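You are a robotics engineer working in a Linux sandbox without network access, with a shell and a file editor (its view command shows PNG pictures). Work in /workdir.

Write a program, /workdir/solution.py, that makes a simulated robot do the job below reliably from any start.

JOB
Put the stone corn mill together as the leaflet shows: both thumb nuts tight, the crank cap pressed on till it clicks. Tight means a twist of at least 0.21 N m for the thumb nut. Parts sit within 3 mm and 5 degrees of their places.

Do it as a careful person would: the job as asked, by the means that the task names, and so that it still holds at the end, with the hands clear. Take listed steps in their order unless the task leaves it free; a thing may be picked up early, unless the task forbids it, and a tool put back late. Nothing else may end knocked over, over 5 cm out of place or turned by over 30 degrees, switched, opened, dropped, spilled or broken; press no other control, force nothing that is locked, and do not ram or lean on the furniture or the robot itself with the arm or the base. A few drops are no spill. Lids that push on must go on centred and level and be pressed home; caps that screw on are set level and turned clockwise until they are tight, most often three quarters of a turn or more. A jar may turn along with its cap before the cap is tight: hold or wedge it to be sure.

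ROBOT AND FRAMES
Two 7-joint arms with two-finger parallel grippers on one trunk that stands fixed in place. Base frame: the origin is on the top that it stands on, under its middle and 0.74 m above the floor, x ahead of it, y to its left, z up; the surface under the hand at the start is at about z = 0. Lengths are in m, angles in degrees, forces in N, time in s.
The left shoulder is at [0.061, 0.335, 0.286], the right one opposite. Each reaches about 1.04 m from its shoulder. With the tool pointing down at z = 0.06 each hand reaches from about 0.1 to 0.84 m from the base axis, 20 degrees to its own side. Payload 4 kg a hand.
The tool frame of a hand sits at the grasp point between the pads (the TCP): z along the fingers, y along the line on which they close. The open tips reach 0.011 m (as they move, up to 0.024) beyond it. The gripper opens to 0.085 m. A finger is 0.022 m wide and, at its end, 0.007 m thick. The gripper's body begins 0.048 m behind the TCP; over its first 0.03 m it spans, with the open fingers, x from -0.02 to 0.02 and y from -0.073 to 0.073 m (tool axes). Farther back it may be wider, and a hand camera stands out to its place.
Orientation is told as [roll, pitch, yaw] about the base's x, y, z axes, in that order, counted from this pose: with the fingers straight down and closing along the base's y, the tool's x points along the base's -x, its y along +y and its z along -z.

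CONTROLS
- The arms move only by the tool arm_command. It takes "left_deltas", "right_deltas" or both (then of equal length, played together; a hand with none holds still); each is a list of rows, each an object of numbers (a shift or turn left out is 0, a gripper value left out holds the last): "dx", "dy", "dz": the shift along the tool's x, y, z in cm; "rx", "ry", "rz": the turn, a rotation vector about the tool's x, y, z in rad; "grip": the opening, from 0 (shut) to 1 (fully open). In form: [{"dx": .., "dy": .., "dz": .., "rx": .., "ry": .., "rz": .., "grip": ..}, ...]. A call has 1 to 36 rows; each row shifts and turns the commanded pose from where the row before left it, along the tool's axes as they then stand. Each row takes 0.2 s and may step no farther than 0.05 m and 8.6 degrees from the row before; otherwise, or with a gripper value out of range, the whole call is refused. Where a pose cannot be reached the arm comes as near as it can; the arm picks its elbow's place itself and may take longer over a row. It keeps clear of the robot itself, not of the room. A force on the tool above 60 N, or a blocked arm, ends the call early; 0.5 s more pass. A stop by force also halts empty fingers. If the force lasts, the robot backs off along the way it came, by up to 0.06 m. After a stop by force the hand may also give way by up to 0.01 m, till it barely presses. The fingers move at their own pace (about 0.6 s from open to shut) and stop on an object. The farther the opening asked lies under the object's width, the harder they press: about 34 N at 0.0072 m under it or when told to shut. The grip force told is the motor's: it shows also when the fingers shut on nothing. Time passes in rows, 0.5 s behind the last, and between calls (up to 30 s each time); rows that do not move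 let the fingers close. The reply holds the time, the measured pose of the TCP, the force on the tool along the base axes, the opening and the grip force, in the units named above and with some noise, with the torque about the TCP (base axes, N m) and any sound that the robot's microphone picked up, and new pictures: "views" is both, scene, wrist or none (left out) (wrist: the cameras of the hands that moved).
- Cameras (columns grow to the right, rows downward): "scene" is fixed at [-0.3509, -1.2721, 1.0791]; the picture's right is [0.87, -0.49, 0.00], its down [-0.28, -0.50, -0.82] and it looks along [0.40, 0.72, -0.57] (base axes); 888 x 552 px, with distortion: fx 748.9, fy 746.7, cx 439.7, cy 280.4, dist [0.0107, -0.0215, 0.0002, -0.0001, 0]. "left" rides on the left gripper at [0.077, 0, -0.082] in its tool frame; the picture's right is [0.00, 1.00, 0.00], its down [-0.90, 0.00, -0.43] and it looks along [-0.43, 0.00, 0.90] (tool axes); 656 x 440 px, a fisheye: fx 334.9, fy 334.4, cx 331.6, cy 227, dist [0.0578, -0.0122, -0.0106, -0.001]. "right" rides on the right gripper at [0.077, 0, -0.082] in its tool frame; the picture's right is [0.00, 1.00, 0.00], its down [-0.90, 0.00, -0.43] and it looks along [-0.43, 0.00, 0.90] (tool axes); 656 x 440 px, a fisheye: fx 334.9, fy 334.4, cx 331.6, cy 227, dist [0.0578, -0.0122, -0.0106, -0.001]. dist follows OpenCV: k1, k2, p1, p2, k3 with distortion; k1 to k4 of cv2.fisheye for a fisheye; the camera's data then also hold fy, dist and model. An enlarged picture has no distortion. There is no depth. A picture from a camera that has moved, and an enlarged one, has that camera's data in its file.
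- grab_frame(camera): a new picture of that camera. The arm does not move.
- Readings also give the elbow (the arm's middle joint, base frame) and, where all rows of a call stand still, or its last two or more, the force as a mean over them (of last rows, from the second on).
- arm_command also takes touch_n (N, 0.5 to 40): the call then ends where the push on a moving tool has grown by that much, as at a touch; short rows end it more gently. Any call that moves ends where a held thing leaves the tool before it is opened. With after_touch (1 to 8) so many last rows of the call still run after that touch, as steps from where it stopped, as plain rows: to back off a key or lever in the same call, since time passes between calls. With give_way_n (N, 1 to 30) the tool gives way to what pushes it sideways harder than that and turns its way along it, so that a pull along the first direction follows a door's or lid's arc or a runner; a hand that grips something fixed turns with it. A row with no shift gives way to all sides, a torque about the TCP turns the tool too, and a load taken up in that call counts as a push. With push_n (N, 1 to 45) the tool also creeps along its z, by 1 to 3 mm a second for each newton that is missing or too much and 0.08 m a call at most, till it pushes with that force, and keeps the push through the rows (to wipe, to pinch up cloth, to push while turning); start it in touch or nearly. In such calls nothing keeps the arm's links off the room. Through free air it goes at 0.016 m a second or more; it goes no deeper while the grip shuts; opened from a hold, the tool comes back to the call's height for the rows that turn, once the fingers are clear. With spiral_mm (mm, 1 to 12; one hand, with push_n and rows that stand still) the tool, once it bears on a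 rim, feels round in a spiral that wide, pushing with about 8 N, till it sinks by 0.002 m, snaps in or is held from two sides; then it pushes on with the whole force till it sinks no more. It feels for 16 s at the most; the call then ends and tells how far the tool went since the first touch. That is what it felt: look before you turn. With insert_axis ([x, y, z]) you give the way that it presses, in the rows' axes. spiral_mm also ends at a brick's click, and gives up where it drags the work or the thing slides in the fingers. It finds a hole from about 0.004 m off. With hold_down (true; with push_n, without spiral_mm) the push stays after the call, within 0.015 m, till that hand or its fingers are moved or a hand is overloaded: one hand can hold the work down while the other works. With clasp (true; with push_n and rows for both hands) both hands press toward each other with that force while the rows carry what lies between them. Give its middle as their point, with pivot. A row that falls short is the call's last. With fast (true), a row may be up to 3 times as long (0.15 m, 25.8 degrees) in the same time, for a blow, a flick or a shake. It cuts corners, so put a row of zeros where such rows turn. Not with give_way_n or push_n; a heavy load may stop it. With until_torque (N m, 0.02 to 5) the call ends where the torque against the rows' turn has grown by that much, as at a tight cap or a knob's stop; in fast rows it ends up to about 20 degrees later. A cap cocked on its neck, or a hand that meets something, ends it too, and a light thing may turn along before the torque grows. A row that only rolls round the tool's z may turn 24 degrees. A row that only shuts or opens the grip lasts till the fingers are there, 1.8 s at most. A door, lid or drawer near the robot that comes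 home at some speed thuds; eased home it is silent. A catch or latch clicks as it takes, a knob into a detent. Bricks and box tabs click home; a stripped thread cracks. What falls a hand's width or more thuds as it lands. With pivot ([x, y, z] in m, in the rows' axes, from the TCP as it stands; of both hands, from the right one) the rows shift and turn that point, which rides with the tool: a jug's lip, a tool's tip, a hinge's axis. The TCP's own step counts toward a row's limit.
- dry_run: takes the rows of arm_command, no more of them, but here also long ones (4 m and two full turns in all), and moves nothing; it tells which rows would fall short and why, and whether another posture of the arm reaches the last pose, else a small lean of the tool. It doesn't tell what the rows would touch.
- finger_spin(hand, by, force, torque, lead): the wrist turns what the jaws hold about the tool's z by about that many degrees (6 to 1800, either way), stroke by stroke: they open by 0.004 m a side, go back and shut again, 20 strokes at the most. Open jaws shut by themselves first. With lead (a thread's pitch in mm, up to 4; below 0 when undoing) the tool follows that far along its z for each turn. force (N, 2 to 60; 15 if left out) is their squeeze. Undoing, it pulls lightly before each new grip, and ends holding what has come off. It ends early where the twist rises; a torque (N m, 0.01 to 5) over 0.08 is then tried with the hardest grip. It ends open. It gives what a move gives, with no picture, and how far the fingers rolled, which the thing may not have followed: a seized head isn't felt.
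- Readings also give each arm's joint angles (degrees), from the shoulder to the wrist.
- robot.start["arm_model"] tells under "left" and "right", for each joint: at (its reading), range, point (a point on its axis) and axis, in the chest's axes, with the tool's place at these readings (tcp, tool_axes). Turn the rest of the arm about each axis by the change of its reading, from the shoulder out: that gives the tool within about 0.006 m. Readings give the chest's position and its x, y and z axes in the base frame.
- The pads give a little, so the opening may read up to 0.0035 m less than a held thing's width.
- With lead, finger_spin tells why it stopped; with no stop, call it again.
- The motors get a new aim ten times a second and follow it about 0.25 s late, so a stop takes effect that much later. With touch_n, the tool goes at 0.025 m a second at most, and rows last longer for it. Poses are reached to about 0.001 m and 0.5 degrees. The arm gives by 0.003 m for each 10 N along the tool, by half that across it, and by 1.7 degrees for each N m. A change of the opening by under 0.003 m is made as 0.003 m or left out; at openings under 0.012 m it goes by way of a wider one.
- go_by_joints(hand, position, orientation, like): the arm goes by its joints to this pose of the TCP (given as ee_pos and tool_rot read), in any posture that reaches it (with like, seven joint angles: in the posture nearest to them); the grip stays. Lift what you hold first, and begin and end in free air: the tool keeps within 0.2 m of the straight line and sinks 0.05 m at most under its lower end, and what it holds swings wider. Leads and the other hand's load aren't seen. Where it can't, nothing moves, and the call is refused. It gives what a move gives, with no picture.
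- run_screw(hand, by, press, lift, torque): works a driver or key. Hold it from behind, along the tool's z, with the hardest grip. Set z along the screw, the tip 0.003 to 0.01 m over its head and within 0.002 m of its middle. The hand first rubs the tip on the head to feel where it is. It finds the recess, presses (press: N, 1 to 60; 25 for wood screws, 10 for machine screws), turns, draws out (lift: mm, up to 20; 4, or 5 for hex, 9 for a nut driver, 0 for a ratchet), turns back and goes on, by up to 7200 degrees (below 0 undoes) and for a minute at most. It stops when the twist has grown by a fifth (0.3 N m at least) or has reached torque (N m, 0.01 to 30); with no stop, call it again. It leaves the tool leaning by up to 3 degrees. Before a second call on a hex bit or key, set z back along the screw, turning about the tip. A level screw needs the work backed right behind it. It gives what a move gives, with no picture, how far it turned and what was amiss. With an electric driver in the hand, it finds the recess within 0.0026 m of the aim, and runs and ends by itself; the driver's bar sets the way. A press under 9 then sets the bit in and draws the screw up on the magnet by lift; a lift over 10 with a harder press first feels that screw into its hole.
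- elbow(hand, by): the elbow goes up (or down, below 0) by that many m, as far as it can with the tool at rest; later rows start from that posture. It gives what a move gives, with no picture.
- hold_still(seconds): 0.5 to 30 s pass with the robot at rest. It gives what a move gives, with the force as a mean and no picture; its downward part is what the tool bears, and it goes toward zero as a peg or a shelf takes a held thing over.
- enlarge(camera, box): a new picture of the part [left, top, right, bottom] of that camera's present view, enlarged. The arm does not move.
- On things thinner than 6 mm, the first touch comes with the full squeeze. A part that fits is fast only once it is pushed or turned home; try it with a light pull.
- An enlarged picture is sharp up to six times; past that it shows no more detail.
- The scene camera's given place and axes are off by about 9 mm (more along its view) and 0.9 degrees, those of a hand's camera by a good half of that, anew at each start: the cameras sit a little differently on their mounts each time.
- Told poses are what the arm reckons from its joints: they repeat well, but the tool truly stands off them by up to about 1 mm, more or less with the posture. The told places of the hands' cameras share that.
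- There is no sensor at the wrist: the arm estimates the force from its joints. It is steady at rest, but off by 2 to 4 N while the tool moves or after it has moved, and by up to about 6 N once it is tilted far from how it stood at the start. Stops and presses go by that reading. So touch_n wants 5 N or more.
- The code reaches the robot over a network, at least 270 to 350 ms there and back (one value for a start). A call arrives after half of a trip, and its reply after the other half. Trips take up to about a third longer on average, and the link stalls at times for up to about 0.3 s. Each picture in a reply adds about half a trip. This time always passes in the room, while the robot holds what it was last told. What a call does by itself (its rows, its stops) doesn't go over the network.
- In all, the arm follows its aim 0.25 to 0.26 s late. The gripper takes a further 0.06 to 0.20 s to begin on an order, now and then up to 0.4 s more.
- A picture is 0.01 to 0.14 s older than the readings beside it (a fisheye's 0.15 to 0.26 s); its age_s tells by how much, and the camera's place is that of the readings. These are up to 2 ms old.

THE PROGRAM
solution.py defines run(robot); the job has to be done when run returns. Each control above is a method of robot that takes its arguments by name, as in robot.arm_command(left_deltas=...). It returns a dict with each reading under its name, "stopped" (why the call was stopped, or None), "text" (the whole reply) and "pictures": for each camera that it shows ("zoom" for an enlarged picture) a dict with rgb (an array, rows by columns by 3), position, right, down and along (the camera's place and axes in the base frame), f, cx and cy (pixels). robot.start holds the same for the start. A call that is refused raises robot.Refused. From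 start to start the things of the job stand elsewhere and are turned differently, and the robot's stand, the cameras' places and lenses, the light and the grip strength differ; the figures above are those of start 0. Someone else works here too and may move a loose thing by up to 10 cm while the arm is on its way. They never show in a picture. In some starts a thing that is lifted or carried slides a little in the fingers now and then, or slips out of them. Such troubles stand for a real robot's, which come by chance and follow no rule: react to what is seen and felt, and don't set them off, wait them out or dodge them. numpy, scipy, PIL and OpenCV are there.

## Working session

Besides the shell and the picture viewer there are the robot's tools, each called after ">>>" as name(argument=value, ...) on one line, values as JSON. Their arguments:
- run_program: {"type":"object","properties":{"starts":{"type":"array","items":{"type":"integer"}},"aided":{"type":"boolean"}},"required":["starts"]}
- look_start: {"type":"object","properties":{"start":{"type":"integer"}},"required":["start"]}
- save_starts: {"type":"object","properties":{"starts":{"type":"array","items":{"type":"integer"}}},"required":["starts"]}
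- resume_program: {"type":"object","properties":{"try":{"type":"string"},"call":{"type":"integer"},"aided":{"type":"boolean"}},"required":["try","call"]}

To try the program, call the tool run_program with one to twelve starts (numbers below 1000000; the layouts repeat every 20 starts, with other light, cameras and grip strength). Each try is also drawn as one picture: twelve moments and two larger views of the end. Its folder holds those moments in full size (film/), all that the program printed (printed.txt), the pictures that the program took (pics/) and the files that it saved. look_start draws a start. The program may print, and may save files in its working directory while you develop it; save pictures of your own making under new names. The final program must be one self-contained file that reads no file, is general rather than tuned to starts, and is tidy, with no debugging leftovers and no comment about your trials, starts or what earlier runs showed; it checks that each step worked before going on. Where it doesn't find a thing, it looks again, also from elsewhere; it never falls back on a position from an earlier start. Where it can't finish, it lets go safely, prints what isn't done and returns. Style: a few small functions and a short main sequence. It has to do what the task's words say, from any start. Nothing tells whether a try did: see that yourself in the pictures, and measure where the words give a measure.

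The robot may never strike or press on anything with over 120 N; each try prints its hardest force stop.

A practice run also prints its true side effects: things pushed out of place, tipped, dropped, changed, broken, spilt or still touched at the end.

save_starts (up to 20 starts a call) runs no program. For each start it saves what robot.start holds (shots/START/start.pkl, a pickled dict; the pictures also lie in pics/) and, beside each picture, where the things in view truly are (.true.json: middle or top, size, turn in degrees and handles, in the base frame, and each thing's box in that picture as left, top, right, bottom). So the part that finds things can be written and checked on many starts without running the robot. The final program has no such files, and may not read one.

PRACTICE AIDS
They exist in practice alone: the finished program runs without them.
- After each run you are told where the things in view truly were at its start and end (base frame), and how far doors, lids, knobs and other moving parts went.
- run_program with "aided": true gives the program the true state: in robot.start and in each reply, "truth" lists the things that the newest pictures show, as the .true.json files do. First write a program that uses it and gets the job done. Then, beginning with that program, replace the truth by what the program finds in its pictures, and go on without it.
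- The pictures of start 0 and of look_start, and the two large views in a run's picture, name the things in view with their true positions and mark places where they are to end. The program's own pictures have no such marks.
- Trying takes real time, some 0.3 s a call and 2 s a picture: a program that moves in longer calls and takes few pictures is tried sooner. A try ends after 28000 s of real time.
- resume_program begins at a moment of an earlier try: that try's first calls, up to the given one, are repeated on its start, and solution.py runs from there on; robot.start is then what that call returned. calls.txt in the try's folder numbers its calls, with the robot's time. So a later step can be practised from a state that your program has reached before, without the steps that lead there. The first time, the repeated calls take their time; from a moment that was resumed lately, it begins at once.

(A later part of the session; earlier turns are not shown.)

```bash
cd /workdir; ls; ls src; wc -l src/*.py; cat build.sh final.sh
```

```text
__pycache__
base.py
build.sh
cal0.py
cal1.py
cam0_left.npy
cam0_right.npy
cam1_left_cam.npy
cam1_left_tcp.npy
cam1_right_cam.npy
cam1_right_tcp.npy
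cases.pkl
dev.py
dims.py
dims2.py
dims3.py
ex1.py
ex2.py
ex3.py
ex4.py
final.sh
final_v1.py
final_v2.py
fk.py
hough.py
hough2.py
k0.py
lg.sh
m1.py
m10.py
m11.py
m12.py
m2.py
m3.py
m4.py
m5.py
m6.py
m7.py
m8.py
m9.py
mt0.pkl
pics
runs
sheet.py
shots
slips.sh
solution.py
src
src_bak1
src_bak2
src_bak3
src_bak4
st1.py
st2.py
st3.py
st4.py
start0
sv.py
t1.py
t10.py
t10b.py
t11.py
t12.py
t13.py
t14.py
t15.py
t16.py
t17.py
t18.py
t19.py
t2.py
t20.py
t21.py
t22.py
t23.py
t24.py
t25.py
t3.py
t4.py
t5.py
t6.py
t7.py
t8.py
t8b.py
t9.py
v
v0.py
a_geom.py
b_shapes.py
c_vision.py
c_xsurvey.py
d_hand.py
e_plan.py
f_job.py
y_debug.py
  167 src/a_geom.py
  117 src/b_shapes.py
  137 src/c_vision.py
   68 src/c_xsurvey.py
  151 src/d_hand.py
  132 src/e_plan.py
  402 src/f_job.py
   87 src/y_debug.py
 1261 total
#!/bin/bash
# build.sh [main.py] : development build
cat src/[a-h]_*.py src/y_debug.py $1 > solution.py
python3 -m py_compile solution.py
#!/bin/bash
# final.sh : build without the development aids
cat src/[a-h]_*.py | grep -v '^ *note(' > solution.py
python3 -m py_compile solution.py && python3 -m pyflakes solution.py 2>/dev/null; wc -l solution.py
```

```bash
cd /workdir; cat src/a_geom.py src/b_shapes.py src/c_vision.py
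```

```text
"""Assemble the stone corn mill in the leaflet's order, guided by the hand cameras.

Poses are 4x4 matrices in the base frame (m, degrees); shapes are written in mm.
"""
from dataclasses import dataclass
from itertools import product

import cv2
import numpy as np
from numpy.linalg import inv, norm
from scipy.spatial.transform import Rotation


class Trouble(Exception):
    """A step did not work out."""


class Missing(Trouble):
    """A part is not to be had where it was thought to be."""


# ------------------------------------------------------------------ geometry

def frame(at=(0, 0, 0), turn=(0, 0, 0)):
    """Pose from a place and a rotation vector in degrees."""
    pose = np.eye(4)
    pose[:3, :3] = cv2.Rodrigues(np.radians(np.array(turn, float)))[0]
    pose[:3, 3] = at
    return pose


def upright(at, yaw=0.0):
    return frame(at, (0, 0, yaw))


def tool(at, facing, tilt=0.0):
    """Fingers down, camera on the side `facing`, wrist leaning that way by `tilt`."""
    return upright(at, facing) @ frame(turn=(0, tilt, 0)) @ np.diag([1.0, -1, -1, 1])


def apply(pose, points):
    return np.asarray(points) @ pose[:3, :3].T + pose[:3, 3]


def raised(pose, by):
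    return frame((0, 0, by)) @ pose


def turn_of(pose):
    return Rotation.from_matrix(pose[:3, :3]).as_rotvec(degrees=True)


def bearing(vector):
    return np.degrees(np.arctan2(vector[1], vector[0]))


def heading(pose):
    return bearing(pose[:3, 0])


def lean(pose):
    """Angle between a part's axis and the vertical."""
    return np.degrees(np.arccos(np.clip(pose[2, 2], -1, 1)))


def wrap(angle, period=360):
    return (angle + period / 2) % period - period / 2


def inside(polygon, u, v):
    hit = np.zeros(u.shape, bool)
    for (a, b), (c, d) in zip(polygon, np.roll(polygon, 1, 0)):
        if b != d:
            hit ^= ((b > v) != (d > v)) & (u < a + (c - a) * (v - b) / (d - b))
    return hit


def segment(start, end):
    """Points along a straight edge, and its direction at each."""
    start, end = np.array(start), np.array(end)
    length = norm(end - start)
    points = np.linspace(start, end, int(6 + min(length, 0.06) * 400))[1:-1]
    return points, np.tile((end - start) / length, (len(points), 1))


class Lathe:
    """A solid of revolution, given by its (radius, height) profile."""

    def __init__(self, *profile, at=(0, 0)):
        self.profile, self.at = np.array(profile) / 1000, np.array([*at, 0]) / 1000

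    def holds(self, points):
        return inside(self.profile, norm((points - self.at)[..., :2], axis=-1), points[..., 2])

    def discs(self):
        return self.at + self.profile[:, 1:] * (0, 0, 1), self.profile[:, 0]

    def skin(self):
        a = np.radians(np.arange(0, 360, 30))
        return np.vstack([self.at + np.stack([r * np.cos(a), r * np.sin(a), z + 0 * a], 1) for r, z in self.profile])

    def edges(self, eye):
        towards = eye - self.at
        for (r, z), (next_r, next_z) in zip(self.profile, np.roll(self.profile, -1, 0)):
            if r > 0:
                a = np.linspace(0, 2 * np.pi, int(20 + r * 1500), endpoint=False)
                yield (self.at + np.stack([r * np.cos(a), r * np.sin(a), z + 0 * a], 1),
                       np.stack([-np.sin(a), np.cos(a), 0 * a], 1))
            if r == next_r and next_z > z and 0 < r < norm(towards[:2]):
                half = np.degrees(np.arccos(r / norm(towards[:2])))
                for side in (half, -half):
                    rim = upright(self.at, bearing(towards) + side)
                    yield segment(*apply(rim, [(r, 0, z), (r, 0, next_z)]))


class Block:
    """An upright box between two corners."""

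    def __init__(self, low, high):
        self.low, self.high = np.array(low) / 1000, np.array(high) / 1000

    def holds(self, points):
        return ((points > self.low) & (points < self.high)).all(-1)

    def grid(self, spacing):
        counts = np.ceil((self.high - self.low) / spacing).astype(int) + 1
        return np.stack(np.meshgrid(*map(np.linspace, self.low, self.high, counts)), -1).reshape(-1, 3)

    def discs(self):
        points = self.grid(0.012)
        return points, np.full(len(points), 0.001)

    def skin(self):
        points = self.grid((0.014, 0.014, 0.04))
        return points[((points == self.low) | (points == self.high)).any(1)]

    def edges(self, eye):
        (x0, y0, z0), (x1, y1, z1) = self.low, self.high
        corners = [(x0, y0), (x1, y0), (x1, y1), (x0, y1)]
        for a, b in zip(corners, corners[1:] + corners[:1]):
            yield segment((*a, z1), (*b, z1))
            if z1 - z0 > 0.01:
                yield segment((*a, z0), (*a, z1))


def skin(shape):
    """Points on a shape that stand for it when looking for collisions."""
    return np.vstack([solid.skin() for solid in shape])


def bottom(shape, pose):
    return apply(pose, skin(shape))[:, 2].min()


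def hidden(shape, points, eye):
    """Which of the points the shape hides from the eye."""
    rays = (eye - points) / norm(eye - points, axis=1, keepdims=True)
    samples = points[:, None] + rays[:, None] * np.geomspace(0.0006, 0.1, 50)[:, None]
    return np.any([solid.holds(samples).any(1) for solid in shape], 0)


def outline(shape, eye):
    """The shape's edge points that the eye sees, and their directions."""
    points, along = map(np.vstack, zip(*[edge for solid in shape for edge in solid.edges(eye)]))
    seen = ~hidden(shape, points, eye)
    return points[seen], along[seen]


# ------------------------------------------------------------------ the mill

BOARD = 0.012  # height of the parts board
STUD = 96  # from the mill's axis to each stud
PITCH = 0.00125  # of the studs' thread
TIGHT, HARD = 0.21, 0.5  # N m: what a thumb nut needs, and the most that it is given
HOLDER = (110, 165)  # the board's socket for the spindle, from the foot
DARK, BRASS, RED, ROUGH = 2, 3, 4, 5  # a survey's channels, after the two for edges

PLATE = [Block((-75, -115, 17), (75, 115, 18))]
FOOT = [Lathe((6.2, 18), (22, 18), (22, 53.4), (21.4, 54), (8.2, 54), (6.2, 52))] + [
    Lathe((0, 18), (11, 18), (11, 74), (4, 74), (4, 130.4), (3, 132), (0, 132), at=(0, y)) for y in (STUD, -STUD)]
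FIXTURES = [Lathe((0, 0), (r, 0), (r, top), at=at) for at, r, top in (
    [(HOLDER, 11, 35), ((30, 165), 8, 20), ((-130, -160), 6, 16), ((-130, -210), 6, 16)]  # on the board
    + [((-120, -495), 35, 62), ((-100, -585), 35, 62), ((0, 0), 75, 16), ((0, 60), 80, 16), ((0, -60), 80, 16)]
    + [((240 + 0.5 * z, y), 50, z) for z in (50, 120, 190, 255) for y in range(-330, 331, 60)])]  # the leaflet
ROBOT = np.array([(0.06, 0.33, 0.055, 0.4), (0.06, -0.33, 0.055, 0.4), (0, 0, 0.07, 0.4)])
ROOM = (0.34, 0.49)  # how far from the foot the wrist may go, for the walls
PLAY = 4.5  # how far the crank can droop or turn on the spindle's square
GAPE = 0.006  # room on each side of a part when the fingers come or go
PAN = [Lathe((23.5, 0), (73, 0), (76, 29.5), (74.5, 29.5), (71.5, 2), (25.5, 2), (25.5, 13.5), (23.5, 13.5))]
SPINDLE = [Lathe((0, 0), (6, 0), (6, 144), (0, 144)), Block((-3.85, -3.85, 144), (3.85, 3.85, 158.8)),
           Lathe((0, 159), (3, 159), (3, 167.8), (1.8, 169), (0, 169))]
HEAD = [Lathe((0, 132), (6, 132), (6, 144), (0, 144))] + SPINDLE[1:]
LOWER = [Lathe((6.5, 0), (50, 0), (50, 19.4), (12.8, 20), (12.6, 34), (7.5, 34), (6.5, 33))]
UPPER = [Lathe((14.5, 0), (50, 0), (50, 20.3), (26, 21.2), (26, 34.4), (25.4, 35), (15.5, 35), (14.5, 34))]
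WORM = [Lathe((6.55, 0), (9.4, 0), (9, 58), (7.55, 58), (6.55, 57))]
THREAD, CORE = (Lathe(*[(r, z) for z in range(5, 54, 12)]) for r in (11.3, 6))  # these tell a toppled worm
SLEEVE = [Lathe((4.5, 0), (10, 0), (10, 35.8), (5.5, 36), (4.5, 35))]
HOPPER = [Lathe((13, 0), (16, 0), (16, 7), (58, 33.7), (58, 46), (55, 46), (55, 35), (13, 8))] + [
    solid for s in (1, -1) for solid in (
        Lathe((5, 0), (13.6, 0), (13.6, 5.6), (5.6, 5.6), (5, 4.4), at=(s * STUD, 0)),
        Block((min(s * 16, s * 86), -11, 0), (max(s * 16, s * 86), 11, 4)))]
NUT = [Lathe((4.35, 0), (9.5, 0), (9.5, 4), (13.5, 5), (13.5, 16), (13, 17), (4.35, 17))]
CRANK = [Lathe((0, 0), (12, 0), (12, 11.6), (0, 12)), Block((-4.3, -4.3, 11), (4.3, 4.3, 12)),
         Block((9, -8, 0), (90, 8, 8)), Lathe((0, 8), (12.6, 12), (12.6, 41), (0, 44), at=(81, 0))]
CAP = [Lathe((0, 0), (11, 0), (11, 14.2), (0, 16))]


@dataclass
class Grip:
    """Where a part may be gripped (mm, in its own frame)."""
    at: tuple  # how far down the fingertips reach
    width: float
    tilts: tuple = (0, 10, 20, 30, 40)
    facings: tuple = tuple(range(0, 360, 15))
    wobble: tuple = (0,)  # how far the part may tip or turn in this grip

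    def pose(self, facing, tilt):
        sine = np.sin(np.radians(tilt))
        at = np.array(self.at) / 1000 + (0, 0, 0.011 * (1 - abs(sine)) * abs(sine))
        return tool(at, facing, tilt) @ frame((-0.011 * sine, 0, -tip(self.width / 1000)))


class SideGrip(Grip):
    """A slanted grip for standing up a part that lies on its side; a corner of the fingertips reaches past its axis."""

    def pose(self, facing, tilt):
        corner = apply(upright(np.array(self.at) / 1000, facing), (-0.007 * np.sign(tilt), 0, 0))
        return tool(corner, facing, tilt) @ frame((0.011 * np.sign(tilt), 0, -tip(self.width / 1000)))


@dataclass(eq=False)
class Part:
    name: str
    shape: list
    tint: tuple  # its colour, and where that shows
    seat: tuple  # where its base belongs (mm, in the foot's frame)
    entry: float  # how far above the seat it may meet what it goes on to (mm)
    grip: Grip
    spare: Grip = None  # for moving it to where the proper grip is possible
    yaws: tuple = ()  # its headings on the seat; none if it is round
    turns: tuple = (0,)  # how far off its heading may be before a close look
    leans: tuple = (90,)  # how it may come to rest after a fall
    pose: np.ndarray = None
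    home: bool = False
    retaken: bool = False

    @property
    def lying(self):
        return lean(self.pose) > 80

    def falls(self, shape):
        """The stances in which it may end up after a fall: on the foot's plate, or leaning or lying on the board."""
        spins = range(0, 360, 30) if self.yaws else [0]
        yield from (upright((0, 0, BOARD + 0.018), spin) for spin in spins)
        for tilt, yaw, spin in product(self.leans, range(0, 360, 15), spins):
            stance = upright((0, 0, 0), yaw) @ frame(turn=(0, -tilt, 0)) @ upright((0, 0, 0), spin)
            yield raised(stance, BOARD - bottom(shape, stance))


def parts():
    """The parts in the leaflet's order.

    Those on the spindle take up their play on the side away from the crank, which offsets its droop.
    """
    flat = (10, 22, 34, 46)
    return [
        Part('pan', PAN, (), (0, 0, 18), 36, Grip((0, 0, 4), 52, (0, 10)), leans=flat),
        Part('spindle', SPINDLE, (), (0, 0, 18), 70, Grip((0, 0, 106), 10, (0,)),
             yaws=(0, 90, 180, 270), turns=tuple(range(-40, 50, 10)), leans=()),
        Part('lower stone', LOWER, (), (2.3, 0, 54), 133, Grip((0, 0, 23.5), 25.5, (30, 35)), leans=flat),
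        Part('upper stone', UPPER, (BRASS, Lathe((20, 35))), (0.7, 0, 74.5), 112.5, Grip((0, 0, 23.5), 52, (30, 35)),
             leans=flat),
        Part('worm', WORM, (DARK, Lathe((2, 58))), (1, 0, 88), 99, Grip((0, 0, 37), 23, (0,)), Grip((0, 0, 30), 23)),
        *[Part('sleeve', SLEEVE, (DARK, Lathe((6, 30))), (0, y, 74), 58, Grip((0, 0, 16), 20)) for y in (STUD, -STUD)],
        Part('hopper', HOPPER, (), (0, 0, 110), 77, Grip((0, 56.5, 36.5), 4, (0,), (0, 180), (0, 3, -3)),
             yaws=(90, 270), turns=(0, 3, -3), leans=(15, 30)),
        *[Part('thumb nut', NUT, (BRASS, Lathe((11, 12))), (0, y, 115.5), 16.5, Grip((0, 0, 6), 27, (0,)),
               Grip((0, 0, 4), 27)) for y in (STUD, -STUD)],
        Part('crank', CRANK, (RED, Lathe((8, 12))), (1.5, 0, 162), 25, Grip((0, 0, 1.5), 24, (0,), (0, 180)),
             Grip((81, 0, 16), 26), yaws=(180,), turns=(0, 3, -3, 6, -6, 9, -9, 12, -12)),
        Part('cap', CAP, (DARK, Lathe((6, 12))), (1.7, 0, 177), 10, Grip((0, 0, 3), 22, (0,)), Grip((0, 0, 3), 22))]


SEARCH_ORDER = ('upper stone', 'pan', 'hopper', 'lower stone', 'crank', 'thumb nut', 'sleeve', 'worm', 'cap')

# ------------------------------------------------------------------ vision

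MOUNT = frame((0.077, 0, -0.082), (0, -25.5, 0)) @ upright((0, 0, 0), 90)  # camera in the tool's frame


def sample(image, pixels):
    u, v = np.moveaxis(pixels.astype('f4'), -1, 0)
    return cv2.remap(image, u, v, cv2.INTER_LINEAR)


class View:
    """A picture from a hand's camera, with the tool's pose when it was taken."""

    def __init__(self, picture, tool_pose, mount=MOUNT, fingers=()):
        self.lens, self.tool, self.mount, self.fingers = picture, tool_pose, mount, fingers
        self.rgb = picture['rgb'].astype('f4')

    def pixels(self, points):
        """Where points, given in the camera's frame, lie in the picture."""
        lens, (x, y, z) = self.lens, np.moveaxis(points, -1, 0)
        scale = 1 / np.maximum(z, 1e-6)
        if lens.get('model') == 'fisheye':
            r = np.hypot(x, y) + 1e-12
            angle = np.arctan2(r, z)
            scale = angle * np.polyval([*lens['dist'][::-1], 1], angle ** 2) / r
        return np.stack([lens['f'] * x * scale + lens['cx'],
                         lens.get('fy', lens['f']) * y * scale + lens['cy']], -1)

    def clear(self):
        """1 where the picture is not taken up by the fingers."""
        mask = np.ones(self.rgb.shape[:2], 'u1')
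        for solid in self.fingers:
            cv2.fillConvexPoly(mask, cv2.convexHull(self.pixels(apply(inv(self.mount), solid.skin())).astype('i4')), 0)
        return cv2.erode(mask, np.ones((13, 13)), borderValue=0).astype('f4')

    def trace(self, shape, pose):
        """The visible edge points of a shape at that pose in the camera's frame, their pixels and normals."""
        points, along = outline(shape, inv(pose)[:3, 3])
        pixels = self.pixels(apply(pose, points))
        tangents = self.pixels(apply(pose, points + 1e-4 * along)) - pixels
        normals = tangents[:, ::-1] * (-1, 1) / (norm(tangents, axis=1, keepdims=True) + 1e-12)
        seen = ((pixels > 3) & (pixels < np.array(self.rgb.shape[1::-1]) - 4)).all(1)
        if self.fingers:
            seen &= ~hidden(self.fingers, apply(MOUNT @ pose, points), MOUNT[:3, 3])
        return points[seen], pixels[seen], normals[seen]

    def snap(self, pixels, normals, reach):
        """How far along each normal the best edge lies, and how clear it is (0 to 1)."""
        image = cv2.GaussianBlur(self.rgb, (0, 0), max(0.8, reach / 10))
        steps = np.linspace(-reach, reach, 25)
        lines = pixels[:, None] + steps[:, None] * normals[:, None]
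        profile = sum(sample(image, lines + k * normals[:, None, ::-1] * (1, -1)) for k in (-2, 0, 2)) / 3
        slope = norm(profile[:, 2:] - profile[:, :-2], axis=2) * 6 / min(reach, 10)
        before, here, after = slope[:, :-2], slope[:, 1:-1], slope[:, 2:]
        peaks = here * (here >= before) * (here >= after)
        best = np.arange(len(pixels)), np.argmax(peaks * np.exp(-3 * (steps[2:-2] / reach) ** 2), 1)
        between = 0.5 * (before - after)[best] / np.minimum((before - 2 * here + after)[best], -1e-6)
        return steps[2 + best[1]] + np.clip(between, -1, 1) * reach / 12, peaks[best] ** 2 / (peaks[best] ** 2 + 9)

    def best_shift(self, pixels, normals, reach):
        """The shift of an outline, up to `reach` pixels, that lays it best on the picture's edges."""
        step = max(1.0, reach / 20)
        field = edge_field(self.rgb, step)
        shifts = np.mgrid[-20:21, -20:21].reshape(2, -1).T * reach / 20
        found = sample(field, pixels + shifts[:, None])
        return shifts[np.argmax((found * doubled(normals)).sum((1, 2)))]


def doubled(directions):
    """Directions at twice their angle, so that opposite ones agree."""
    x, y = np.moveaxis(directions, -1, 0)
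    return np.stack([x * x - y * y, 2 * x * y], -1)


def edge_field(rgb, blur):
    """The doubled direction across the edge at each pixel; clear edges have length 1."""
    image = cv2.GaussianBlur(rgb, (0, 0), max(0.8, blur / 2))
    slope = np.stack(np.gradient(image, axis=(1, 0)), -1) * max(1, blur / 2)
    return cv2.GaussianBlur(doubled(slope).sum(2) / ((slope ** 2).sum((2, 3))[..., None] + 16), (0, 0), blur / 1.5)


def fit(shape, views, place, slack, reach):
    """Lay the shape's edges on those in the views.

    place(values, view) is the shape's pose in that view's camera, `slack` tells how far from
    zero each value may lie, and `reach` (m) how far off the outline may be at first.
    Returns the values and the share of the outline that was found.
    """
    slack, values = np.array(slack, float), np.zeros(len(slack))
    for round_, window in enumerate((0, 14, 10, 7, 5, 4, 3, 3)):
        rows, misses, weights = [], [], []
        for view in views:
            pose = place(values, view)
            points, pixels, normals = view.trace(shape, pose)
            if len(points) < 10:
                continue
            per_m = view.lens['f'] / norm(apply(pose, points), axis=1).mean()
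            if round_ == 0:
                miss, weight = normals @ view.best_shift(pixels, normals, reach * per_m), np.ones(len(points))
            else:
                miss, weight = view.snap(pixels, normals, np.clip(window * per_m / 8000, 3, window))
            nudged = [view.pixels(apply(place(values + d, view), points)) for d in np.diag(slack / 100)]
            rows.append(((np.array(nudged) - pixels) * normals).sum(2).T * 100)
            misses.append(miss)
            weights.append(weight)
        if not rows:
            return values, 0.0
        rows, misses, weights = map(np.concatenate, (rows, misses, weights))
        step, left = np.zeros(len(slack)), misses
        for _ in range(5):
            trust = weights / (1 + (left / (window / 3 or 1e3)) ** 2) ** 2 / 20
            step = np.linalg.solve(rows.T * trust @ rows + np.eye(len(slack)),
                                   rows.T * trust @ misses - values / slack)
            left = misses - rows @ step
        values += step * slack
    return values, float(np.mean(weights * (abs(left) < 1.3)))


def refine(shape, views, guesses, axes, slack, reach, handicaps=0):
    """The pose near one of the guesses that fits the views best, and how well it does.

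    `slack` is for shifts along and turns about `axes`; unlikely guesses are given handicaps.
    """
    def moved(guess, values):
        return axes @ frame(values[:3], values[3:]) @ inv(axes) @ guess

    fits = [fit(shape, views, lambda v, view: inv(view.tool @ view.mount) @ moved(guess, v), slack, reach)
            for guess in guesses]
    best = np.argmax(np.array([quality for _, quality in fits]) - handicaps)
    return moved(guesses[best], fits[best][0]), fits[best][1]


def settle(shape, views, pose, turns, reach):
    """Like refine, for a thing at rest: it may be shifted and turned, and tipped only if it leans already."""
    slack = [reach, reach, *((0.005, 8, 8) if 1 < lean(pose) < 80 else (1e-6, 1e-3, 1e-3)), 12]
    return refine(shape, views, [pose @ upright((0, 0, 0), turn) for turn in turns], frame(pose[:3, 3]), slack, reach)
```

```bash
cd /workdir; cat src/c_xsurvey.py src/d_hand.py src/e_plan.py
```

```text
def colours(rgb):
    """How dark, brassy, red and rough each pixel is (0 to 1), given its colour relative to the board's."""
    red, green, blue = np.moveaxis(np.log(rgb + 0.03), -1, 0)
    grain = cv2.GaussianBlur(abs(green - cv2.GaussianBlur(green, (0, 0), 1.2)), (0, 0), 1)
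    return np.clip(np.dstack([-1.6 * np.maximum(red, green) - 0.5,
                              3 * (green - blue) - 0.6 - 3 * np.maximum(red - green - 0.4, 0),
                              4 * (red - green) - 1, 25 * grain - 0.2]), 0, 1)


class Survey:
    """Several views, laid over each other on level planes above the bench."""
    STEP = 0.002
    GRID = np.moveaxis(np.mgrid[0.05:0.68:STEP, -0.68:0.68:STEP, 0:1], 0, -1)[:, :, 0]

    def __init__(self, views):
        self.views, self.layers = views, {}

    def layer(self, height):
        """The edge directions and colours that the views agree on at that height (mm)."""
        if height not in self.layers:
            total, weight = 0, 0.1
            for view in self.views:
                seen = apply(inv(view.tool @ view.mount), self.GRID + (0, 0, height / 1000))
                pixels = view.pixels(seen)
                image = sample(view.rgb / np.median(view.rgb[100:250], (0, 1)), pixels)
                trust = (sample(view.clear(), pixels) * (seen[..., 2] / norm(seen, axis=2)).clip(0) ** 2)[..., None]
                total, weight = total + trust * np.dstack([edge_field(image * 90, 1), colours(image)]), weight + trust
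            self.layers[height] = (total / weight).astype('f4')
        return self.layers[height]

    def match(self, points, wanted):
        """For each place, how well the layers show what is wanted at those points around it."""
        total, heights = 0, np.round(points[:, 2] * 500).astype(int) * 2
        cells = np.round(points[:, :2] / self.STEP).astype(int)
        reach = abs(cells).max()
        for height in set(heights):
            kernel = np.zeros((2 * reach + 1, 2 * reach + 1, 6), 'f4')
            np.add.at(kernel, tuple((cells[heights == height] + reach).T), wanted[heights == height])
            total = total + sum(cv2.filter2D(self.layer(height)[..., k], -1, kernel[..., k], borderType=0)
                                for k in range(6) if kernel[..., k].any())
        return total / len(points)

    def likeness(self, shape, tint, stance):
        """For each place, how much it looks like the shape in that stance."""
        points, along = outline(shape, apply(inv(stance), (0, 0, 1)))
        points, along = apply(stance, points), along @ stance[:3, :3].T
        level = abs(along[:, 2]) < 0.5
        score = self.match(points[level], np.pad(doubled(along[level, :2] * (1, -1)), ((0, 0), (0, 4))))
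        if tint:
            patch = apply(stance, tint[1].skin())
            score *= 0.3 + 0.7 * self.match(patch, np.tile(np.eye(6)[tint[0]], (len(patch), 1)))
        return score

    def rank(self, shape, tint, stances):
        """The best score and pose of each stance, the likeliest first; a stance comes with a map of its odds."""
        finds = []
        for stance, odds in stances:
            score = self.likeness(shape, tint, stance) * odds
            finds.append((score.max(), frame(self.GRID.reshape(-1, 3)[score.argmax()]) @ stance))
        return sorted(finds, key=lambda find: -find[0])

    def find(self, shape, tint, stances):
        """The pose that looks most like the shape, or None."""
        score, pose = self.rank(shape, tint, stances)[0]
        note('found', score, pose[:3, 3] * 1000, heading(pose))
        return pose if score > 0.2 else None


# ------------------------------------------------------------------ arms

WRIST = 0.3095  # behind the TCP


def tip(width):
    """How far the fingertips reach beyond the TCP at that opening."""
    return 0.011 + 0.95 * (np.sqrt(0.0571 ** 2 - (width / 2 - 0.0049) ** 2) - 0.043)


def gripper(width):
    """The hand as boxes in the tool's frame: the fingers and their links, then the body and camera."""
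    half, end = width * 500, tip(width) * 1000
    finger = [(11, half, half + 8, end - 37, end), (14, half + 2, half + 22, end - 54, end - 37),
              (18, min(half + 2, 12), min(half + 40, 73), -70, end - 54)]
    return [Block((-x, min(s * a, s * b), back), (x, max(s * a, s * b), front))
            for s in (1, -1) for x, a, b, back, front in finger] + [
        Block((-18, -66, -100), (18, 66, -48)), Lathe((0, -200), (42, -200), (39, -100), (0, -100)),
        Block((-53, -18, -122), (-30, 18, -82)), Block((36, -8, -130), (66, 8, -102)),
        Block((64, -18, -116), (103, 18, -81)), Block((36, -46, -166), (86, 46, -141))]


def row(step):
    values = (*step[:3, 3] * 100, *np.radians(turn_of(step)))
    return dict(zip(('dx', 'dy', 'dz', 'rx', 'ry', 'rz'), map(float, values)))


class Hand:
    def __init__(self, robot, side):
        self.robot, self.side, self.reply = robot, side, robot.start
        self.sign = 1 if side == 'left' else -1
        self.shoulder = np.array([0.06, 0.33 * self.sign, 0.286])
        self.lens = View(robot.start['pictures'][side], None)
        self.mount = MOUNT  # refined by calibrate
        self.mill = None  # the foot's pose as this arm reckons it
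        self.aim = self.pose  # the commanded pose, from which rows count
        self.sounds = []

    def ask(self, control, **arguments):
        try:
            return getattr(self.robot, control)(**arguments)
        except self.robot.Refused as refusal:
            raise Trouble(f'{control} was refused: {refusal}')

    def call(self, control, **arguments):
        """Ask for a move, and keep track of the commanded pose; returns why it was stopped, if it was."""
        self.reply = self.ask(control, **arguments)
        self.sounds += filter(None, [self.reply.get('heard')])
        miss = inv(self.aim) @ self.pose
        lost = self.reply['stopped'] or norm(miss[:3, 3]) > 0.0015 or norm(turn_of(miss)) > 1
        self.aim = self.pose if lost else self.aim @ frame(miss[:3, 3] / 3, turn_of(miss) / 3)
        return self.reply['stopped']

    def read(self, name):
        return np.array(self.reply[f'{self.side}_{name}'])

    @property
    def pose(self):
        pose = frame(self.read('ee_pos'))
        pose[:3, :3] = Rotation.from_euler('xyz', self.read('tool_rot'), degrees=True).as_matrix() * (-1, 1, -1)
        return pose

    def posture(self, pose):
        """The joint angles that reach a pose with the elbow up."""
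        upper, fore = 0.4208, 0.3144
        wrist = apply(pose, (0, 0, -WRIST)) - self.shoulder
        far = np.clip(norm(wrist), 0.11, 0.735)
        lift = np.degrees(np.arccos(wrist[2] / norm(wrist))
                          - np.arccos((upper ** 2 + far ** 2 - fore ** 2) / (2 * upper * far)))
        bend = np.degrees(np.arccos((far ** 2 - upper ** 2 - fore ** 2) / (2 * upper * fore)))
        rest = inv(upright((0, 0, 0), bearing(wrist)) @ frame(turn=(0, lift + bend, 0))) @ pose
        roll, pitch = bearing(rest[:, 2]), lean(rest)
        spin = bearing((-rest[2, 0], rest[2, 1]))
        return wrap(np.array([-self.sign * bearing(wrist), lift, 0, bend,
                              self.sign * roll, pitch, self.sign * (spin + 180)]))

    def strain(self, pose):
        """How near a pose brings the arm to its limits: 1 is too near."""
        angles = self.posture(pose)
        return max(abs(angles[3] - 86) / 55, angles[5] / 110, abs(angles[6]) / 155, abs(angles[4]) / 80)

    def line(self, start, end, step, pace=8):
        """Poses along a line, at most `step` m and `pace` degrees apart, turning the way that the wrist allows."""
        arm = [bearing(pose[:3, 3] - self.shoulder) for pose in (start, end)]
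        spin = wrap(heading(end) - arm[1]) + arm[1] - wrap(heading(start) - arm[0]) - arm[0]
        rest = turn_of(inv(start) @ upright((0, 0, 0), -spin) @ end)
        shift = end[:3, 3] - start[:3, 3]
        count = int(max(norm(shift) / step, (abs(spin) + norm(rest)) / pace)) + 1
        return [upright(start[:3, 3] + share * shift, share * spin) @ frame(-start[:3, 3]) @ start
                @ frame(turn=share * rest) for share in np.arange(1, count + 1) / count]

    def send(self, rows, **options):
        return self.call('arm_command', **{f'{self.side}_deltas': rows}, **options)

    def follow(self, path, **options):
        for first in range(0, len(path) - 1, 36):
            piece = path[first:first + 37]
            self.aim = piece[-1]
            if self.send([row(inv(a) @ b) for a, b in zip(piece, piece[1:])], **options):
                break
        return self.reply['stopped'] or ''

    def move(self, *goals, step=0.03, **options):
        """Go through the goals, with a short rest at each; returns why it ended early, if it did."""
        path = [self.aim]
        for goal in goals:
            path += self.line(path[-1], goal, step) + [goal]
        stopped = self.follow(path, **options)
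        if 'left the tool' in stopped:
            raise Trouble('the part slipped out of the fingers')
        if 'blocked' in stopped or 'limit' in stopped:
            reached = np.argmin([norm((pose - self.pose) * (0.1, 0.1, 0.1, 1)) for pose in path])
            self.follow([self.aim] + self.line(self.aim, path[max(reached - 3, 0)], step))
            raise Trouble(f'the {self.side} arm met something and backed off')
        return stopped

    def go(self, *goals, step=0.03):
        """A move through free air, which has to arrive."""
        for way in (goals, goals[-1:]):
            self.move(*way, step=step)
            miss = inv(goals[-1]) @ self.pose
            if norm(miss[:3, 3]) < 0.002 and norm(turn_of(miss)) < 1.5:
                return
            if norm(miss[:3, 3]) > 0.015:
                break
        raise Trouble(f'the {self.side} arm did not get where it was to go')

    def swing(self, pose):
        """Go by the joints, into the elbow-up posture."""
        angles = Rotation.from_matrix(pose[:3, :3] * (-1, 1, -1)).as_euler('xyz', degrees=True)
        self.call('go_by_joints', hand=self.side, position=pose[:3, 3].tolist(), orientation=angles.tolist(),
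                  like=self.posture(pose).tolist())

    def set_fingers(self, width):
        self.send([{'grip': float(np.clip(width / 0.085, 0, 1))}, {}])

    def look(self, shape=None, pose=None, margin=0.01):
        """A picture of all that the camera sees, or an enlarged one of a shape at that pose."""
        if shape is None:
            picture = self.ask('grab_frame', camera=self.side)['pictures'][self.side]
        else:
            seen = inv(self.pose @ self.mount) @ pose
            points = apply(seen, outline(shape, inv(seen)[:3, 3])[0])
            pixels, rim = self.lens.pixels(points), margin / norm(points, axis=1).mean() * self.lens.lens['f']
            box = np.clip([pixels.min(0) - rim, pixels.max(0) + rim], 0, self.lens.rgb.shape[1::-1])
            if (box[1] - box[0]).min() < 20:
                return self.look()
            picture = self.ask('enlarge', camera=self.side, box=box.astype(int).ravel().tolist())['pictures']['zoom']
        return View(picture, self.pose, self.mount, gripper(self.read('width'))[:7])


# ------------------------------------------------------------------ planning

def posts(shape, pose):
    """A shape as upright cylinders: rows of x, y, radius and top."""
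    rows = []
    for solid in shape:
        centres, radii = solid.discs()
        centres = apply(pose, centres)
        rows += [np.c_[centres[:, :2], radii, centres[:, 2] + radii * np.sin(np.radians(lean(pose)))]]
    return np.vstack(rows)


class Bench:
    """What is known of the mill, the parts and the things around them."""

    def __init__(self, robot):
        self.hands = [Hand(robot, 'left'), Hand(robot, 'right')]
        self.parts, self.mill, self.load = parts(), None, None

    def vacant(self, others, plate=False):
        """The places of a survey that are clear of those parts and, unless it is allowed, of the foot's plate."""
        x, y, _ = np.moveaxis(abs(apply(inv(self.mill), Survey.GRID)), -1, 0)
        free = (x < 0.22) & (y < 0.45) & ((x > 0.078) | (y > 0.118) | plate)
        for part in [part for part in others if part.pose is not None and not part.home]:
            for *at, radius, _ in posts(part.shape, part.pose):
                free &= norm(Survey.GRID[..., :2] - at, axis=2) > radius + 0.007
        return free

    def identify(self, views):
        """Find the loose parts that stand upright, the easiest to tell first."""
        survey, free = Survey(views), self.vacant([])
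        x, y, _ = np.moveaxis(abs(apply(inv(self.mill), survey.GRID)), -1, 0)
        floors = (BOARD, (x < 0.17) & (y < 0.395)), (0, 0.8 * ((x > 0.17) | (y > 0.395)))
        for name in SEARCH_ORDER:
            for part in [part for part in self.parts if part.name == name and not part.home]:
                part.pose = survey.find(part.shape, part.tint, (
                    (upright((0, 0, z), yaw), free * odds) for z, odds in floors
                    for yaw in (range(0, 360, 5) if part.yaws else [0])))
                free &= self.vacant([part])

    def fallen(self, part, near, views):
        """The likeliest poses of a part that has fallen near that place and does not stand on the board."""
        shape, tint = (WORM + [THREAD], (ROUGH, CORE)) if part.name == 'worm' else (part.shape, part.tint)
        others = [other for other in self.parts if other.name != part.name]
        odds = 1 / (1 + (norm(Survey.GRID[..., :2] - near[:2], axis=2) / 0.15) ** 2)
        on_board, anywhere = odds * self.vacant(others), odds * self.vacant([], plate=True)
        finds = []
        for score, pose in Survey(views).rank(shape, tint, (
                (stance, on_board if lean(stance) > 80 else anywhere) for stance in part.falls(shape)))[:12]:
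            closest = sorted(views, key=lambda view: norm((view.tool - pose)[:2, 3]))[:4]
            pose, quality = settle(shape, closest, pose, (0,), 0.006)
            finds.append((score * quality ** 2, pose))
            note('fallen', score, quality, pose[:3, 3] * 1000, lean(pose), bearing(pose[:3, 2]))
        return [pose for _, pose in sorted(finds, key=lambda find: -find[0])[:3]]

    def obstacles(self, but=None):
        things = [(FOOT + FIXTURES, self.mill)] + [
            (part.shape, part.pose) for part in self.parts if part is not but and part.pose is not None]
        return np.vstack([posts(*thing) for thing in things] + [ROBOT])

    def gaps(self, points, obstacles):
        """For each point and obstacle, how far the point is beside it and above it."""
        beside = norm(points[:, None, :2] - obstacles[:, :2], axis=2) - obstacles[:, 2]
        return beside, points[:, 2:] - obstacles[:, 3]

    def clearance(self, points, obstacles):
        return np.maximum(*self.gaps(points, obstacles)).min()

    def travel(self, hand, goal, load=None):
        """Rise over all that lies on the way, cross over and come down to the goal."""
        start, obstacles = hand.pose, self.obstacles(but=load and load.part)
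        points = skin(gripper(hand.read('width')))
        if load:
            points = np.vstack([points, apply(load.held, skin(load.part.shape))])
        height = goal[2, 3] if load else 0
        for pose in [start] + hand.line(start, goal, 0.02):
            beside, above = self.gaps(apply(pose, points), obstacles)
            height = max(height, pose[2, 3] + 0.03 - above[beside < 0.015].min(initial=1))
        hand.go(*[raised(pose, max(height - pose[2, 3], 0)) for pose in (start, goal)], goal)

    def choose(self, part, grip, places):
        """The hand, grasp and place that leave the most room, both where the part is and where it goes."""
        obstacles, points = self.obstacles(but=part), skin(gripper(grip.width / 1000 + 2 * GAPE))
        floor = min(bottom(part.shape, part.pose), BOARD)

        def walled(hand, *poses):
            wrists = [apply(inv(self.mill) @ pose, (0, 0, -WRIST)) for pose in [poses[0]] + hand.line(*poses, 0.1)]
            return (np.abs(wrists)[:, :2] > ROOM).any()

        def cost(hand, pose):
            strain = max(hand.strain(pose), hand.strain(raised(pose, max(0.25 - pose[2, 3], 0.08))))
            room = self.clearance(apply(pose, points), obstacles) if strain < 1 and not walled(hand, pose, pose) else 0
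            if room < 0.001 or apply(pose, points)[:, 2].min() < floor + 0.001:
                return np.inf
            across = max(0, -hand.sign * pose[1, 3] - 0.1)
            return strain ** 4 + (hand.posture(pose)[6] / 130) ** 2 + 0.004 / room + 4 * across

        options = []
        for hand in self.hands:
            for tilt in grip.tilts:
                taking = {facing: cost(hand, part.pose @ grip.pose(facing, tilt)) for facing in grip.facings}
                for facing in sorted(taking, key=taking.get)[:None if part.yaws else 1]:
                    hold = grip.pose(facing, tilt)
                    options += [(taking[facing] + cost(hand, place @ hold) + tilt / 40, hand, hold, place)
                                for place in places(hand) if taking[facing] < np.inf]
        for total, hand, hold, place in sorted(options, key=lambda option: option[0]):
            if total < np.inf and not walled(hand, part.pose @ hold, place @ hold):
                return hand, hold, place
        return None

    def free_places(self, part):
        """Poses on a free patch of the board, near the part and in easy reach."""
        obstacles, points = self.obstacles(but=part), skin(part.shape)

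        def cost(place):
            room = self.clearance(apply(place, points), obstacles)
            near = min(norm((place[:3, 3] - hand.shoulder)[:2]) for hand in self.hands)
            return norm(place[:3, 3] - part.pose[:3, 3]) + 0.004 / max(room, 1e-6) + 5 * max(0, 0.3 - near)

        yaws = (135, 180, 225) if part.yaws else range(0, 360, 15)
        spots = [self.mill @ frame(spot) for spot in np.mgrid[-7:8, -18:19, 0:1].reshape(3, -1).T * 0.02]
        if part.yaws:
            return sorted((spot @ upright((0, 0, 0), yaw) for spot in spots for yaw in yaws), key=cost)[:12]
        spot = min(spots, key=cost)
        return [spot @ upright((0, 0, 0), yaw) for yaw in yaws]


def seats(part, mill):
    """The poses in which a part is at home."""
    return [mill @ upright(np.array(part.seat) / 1000, yaw) for yaw in part.yaws or range(0, 360, 15)]
```

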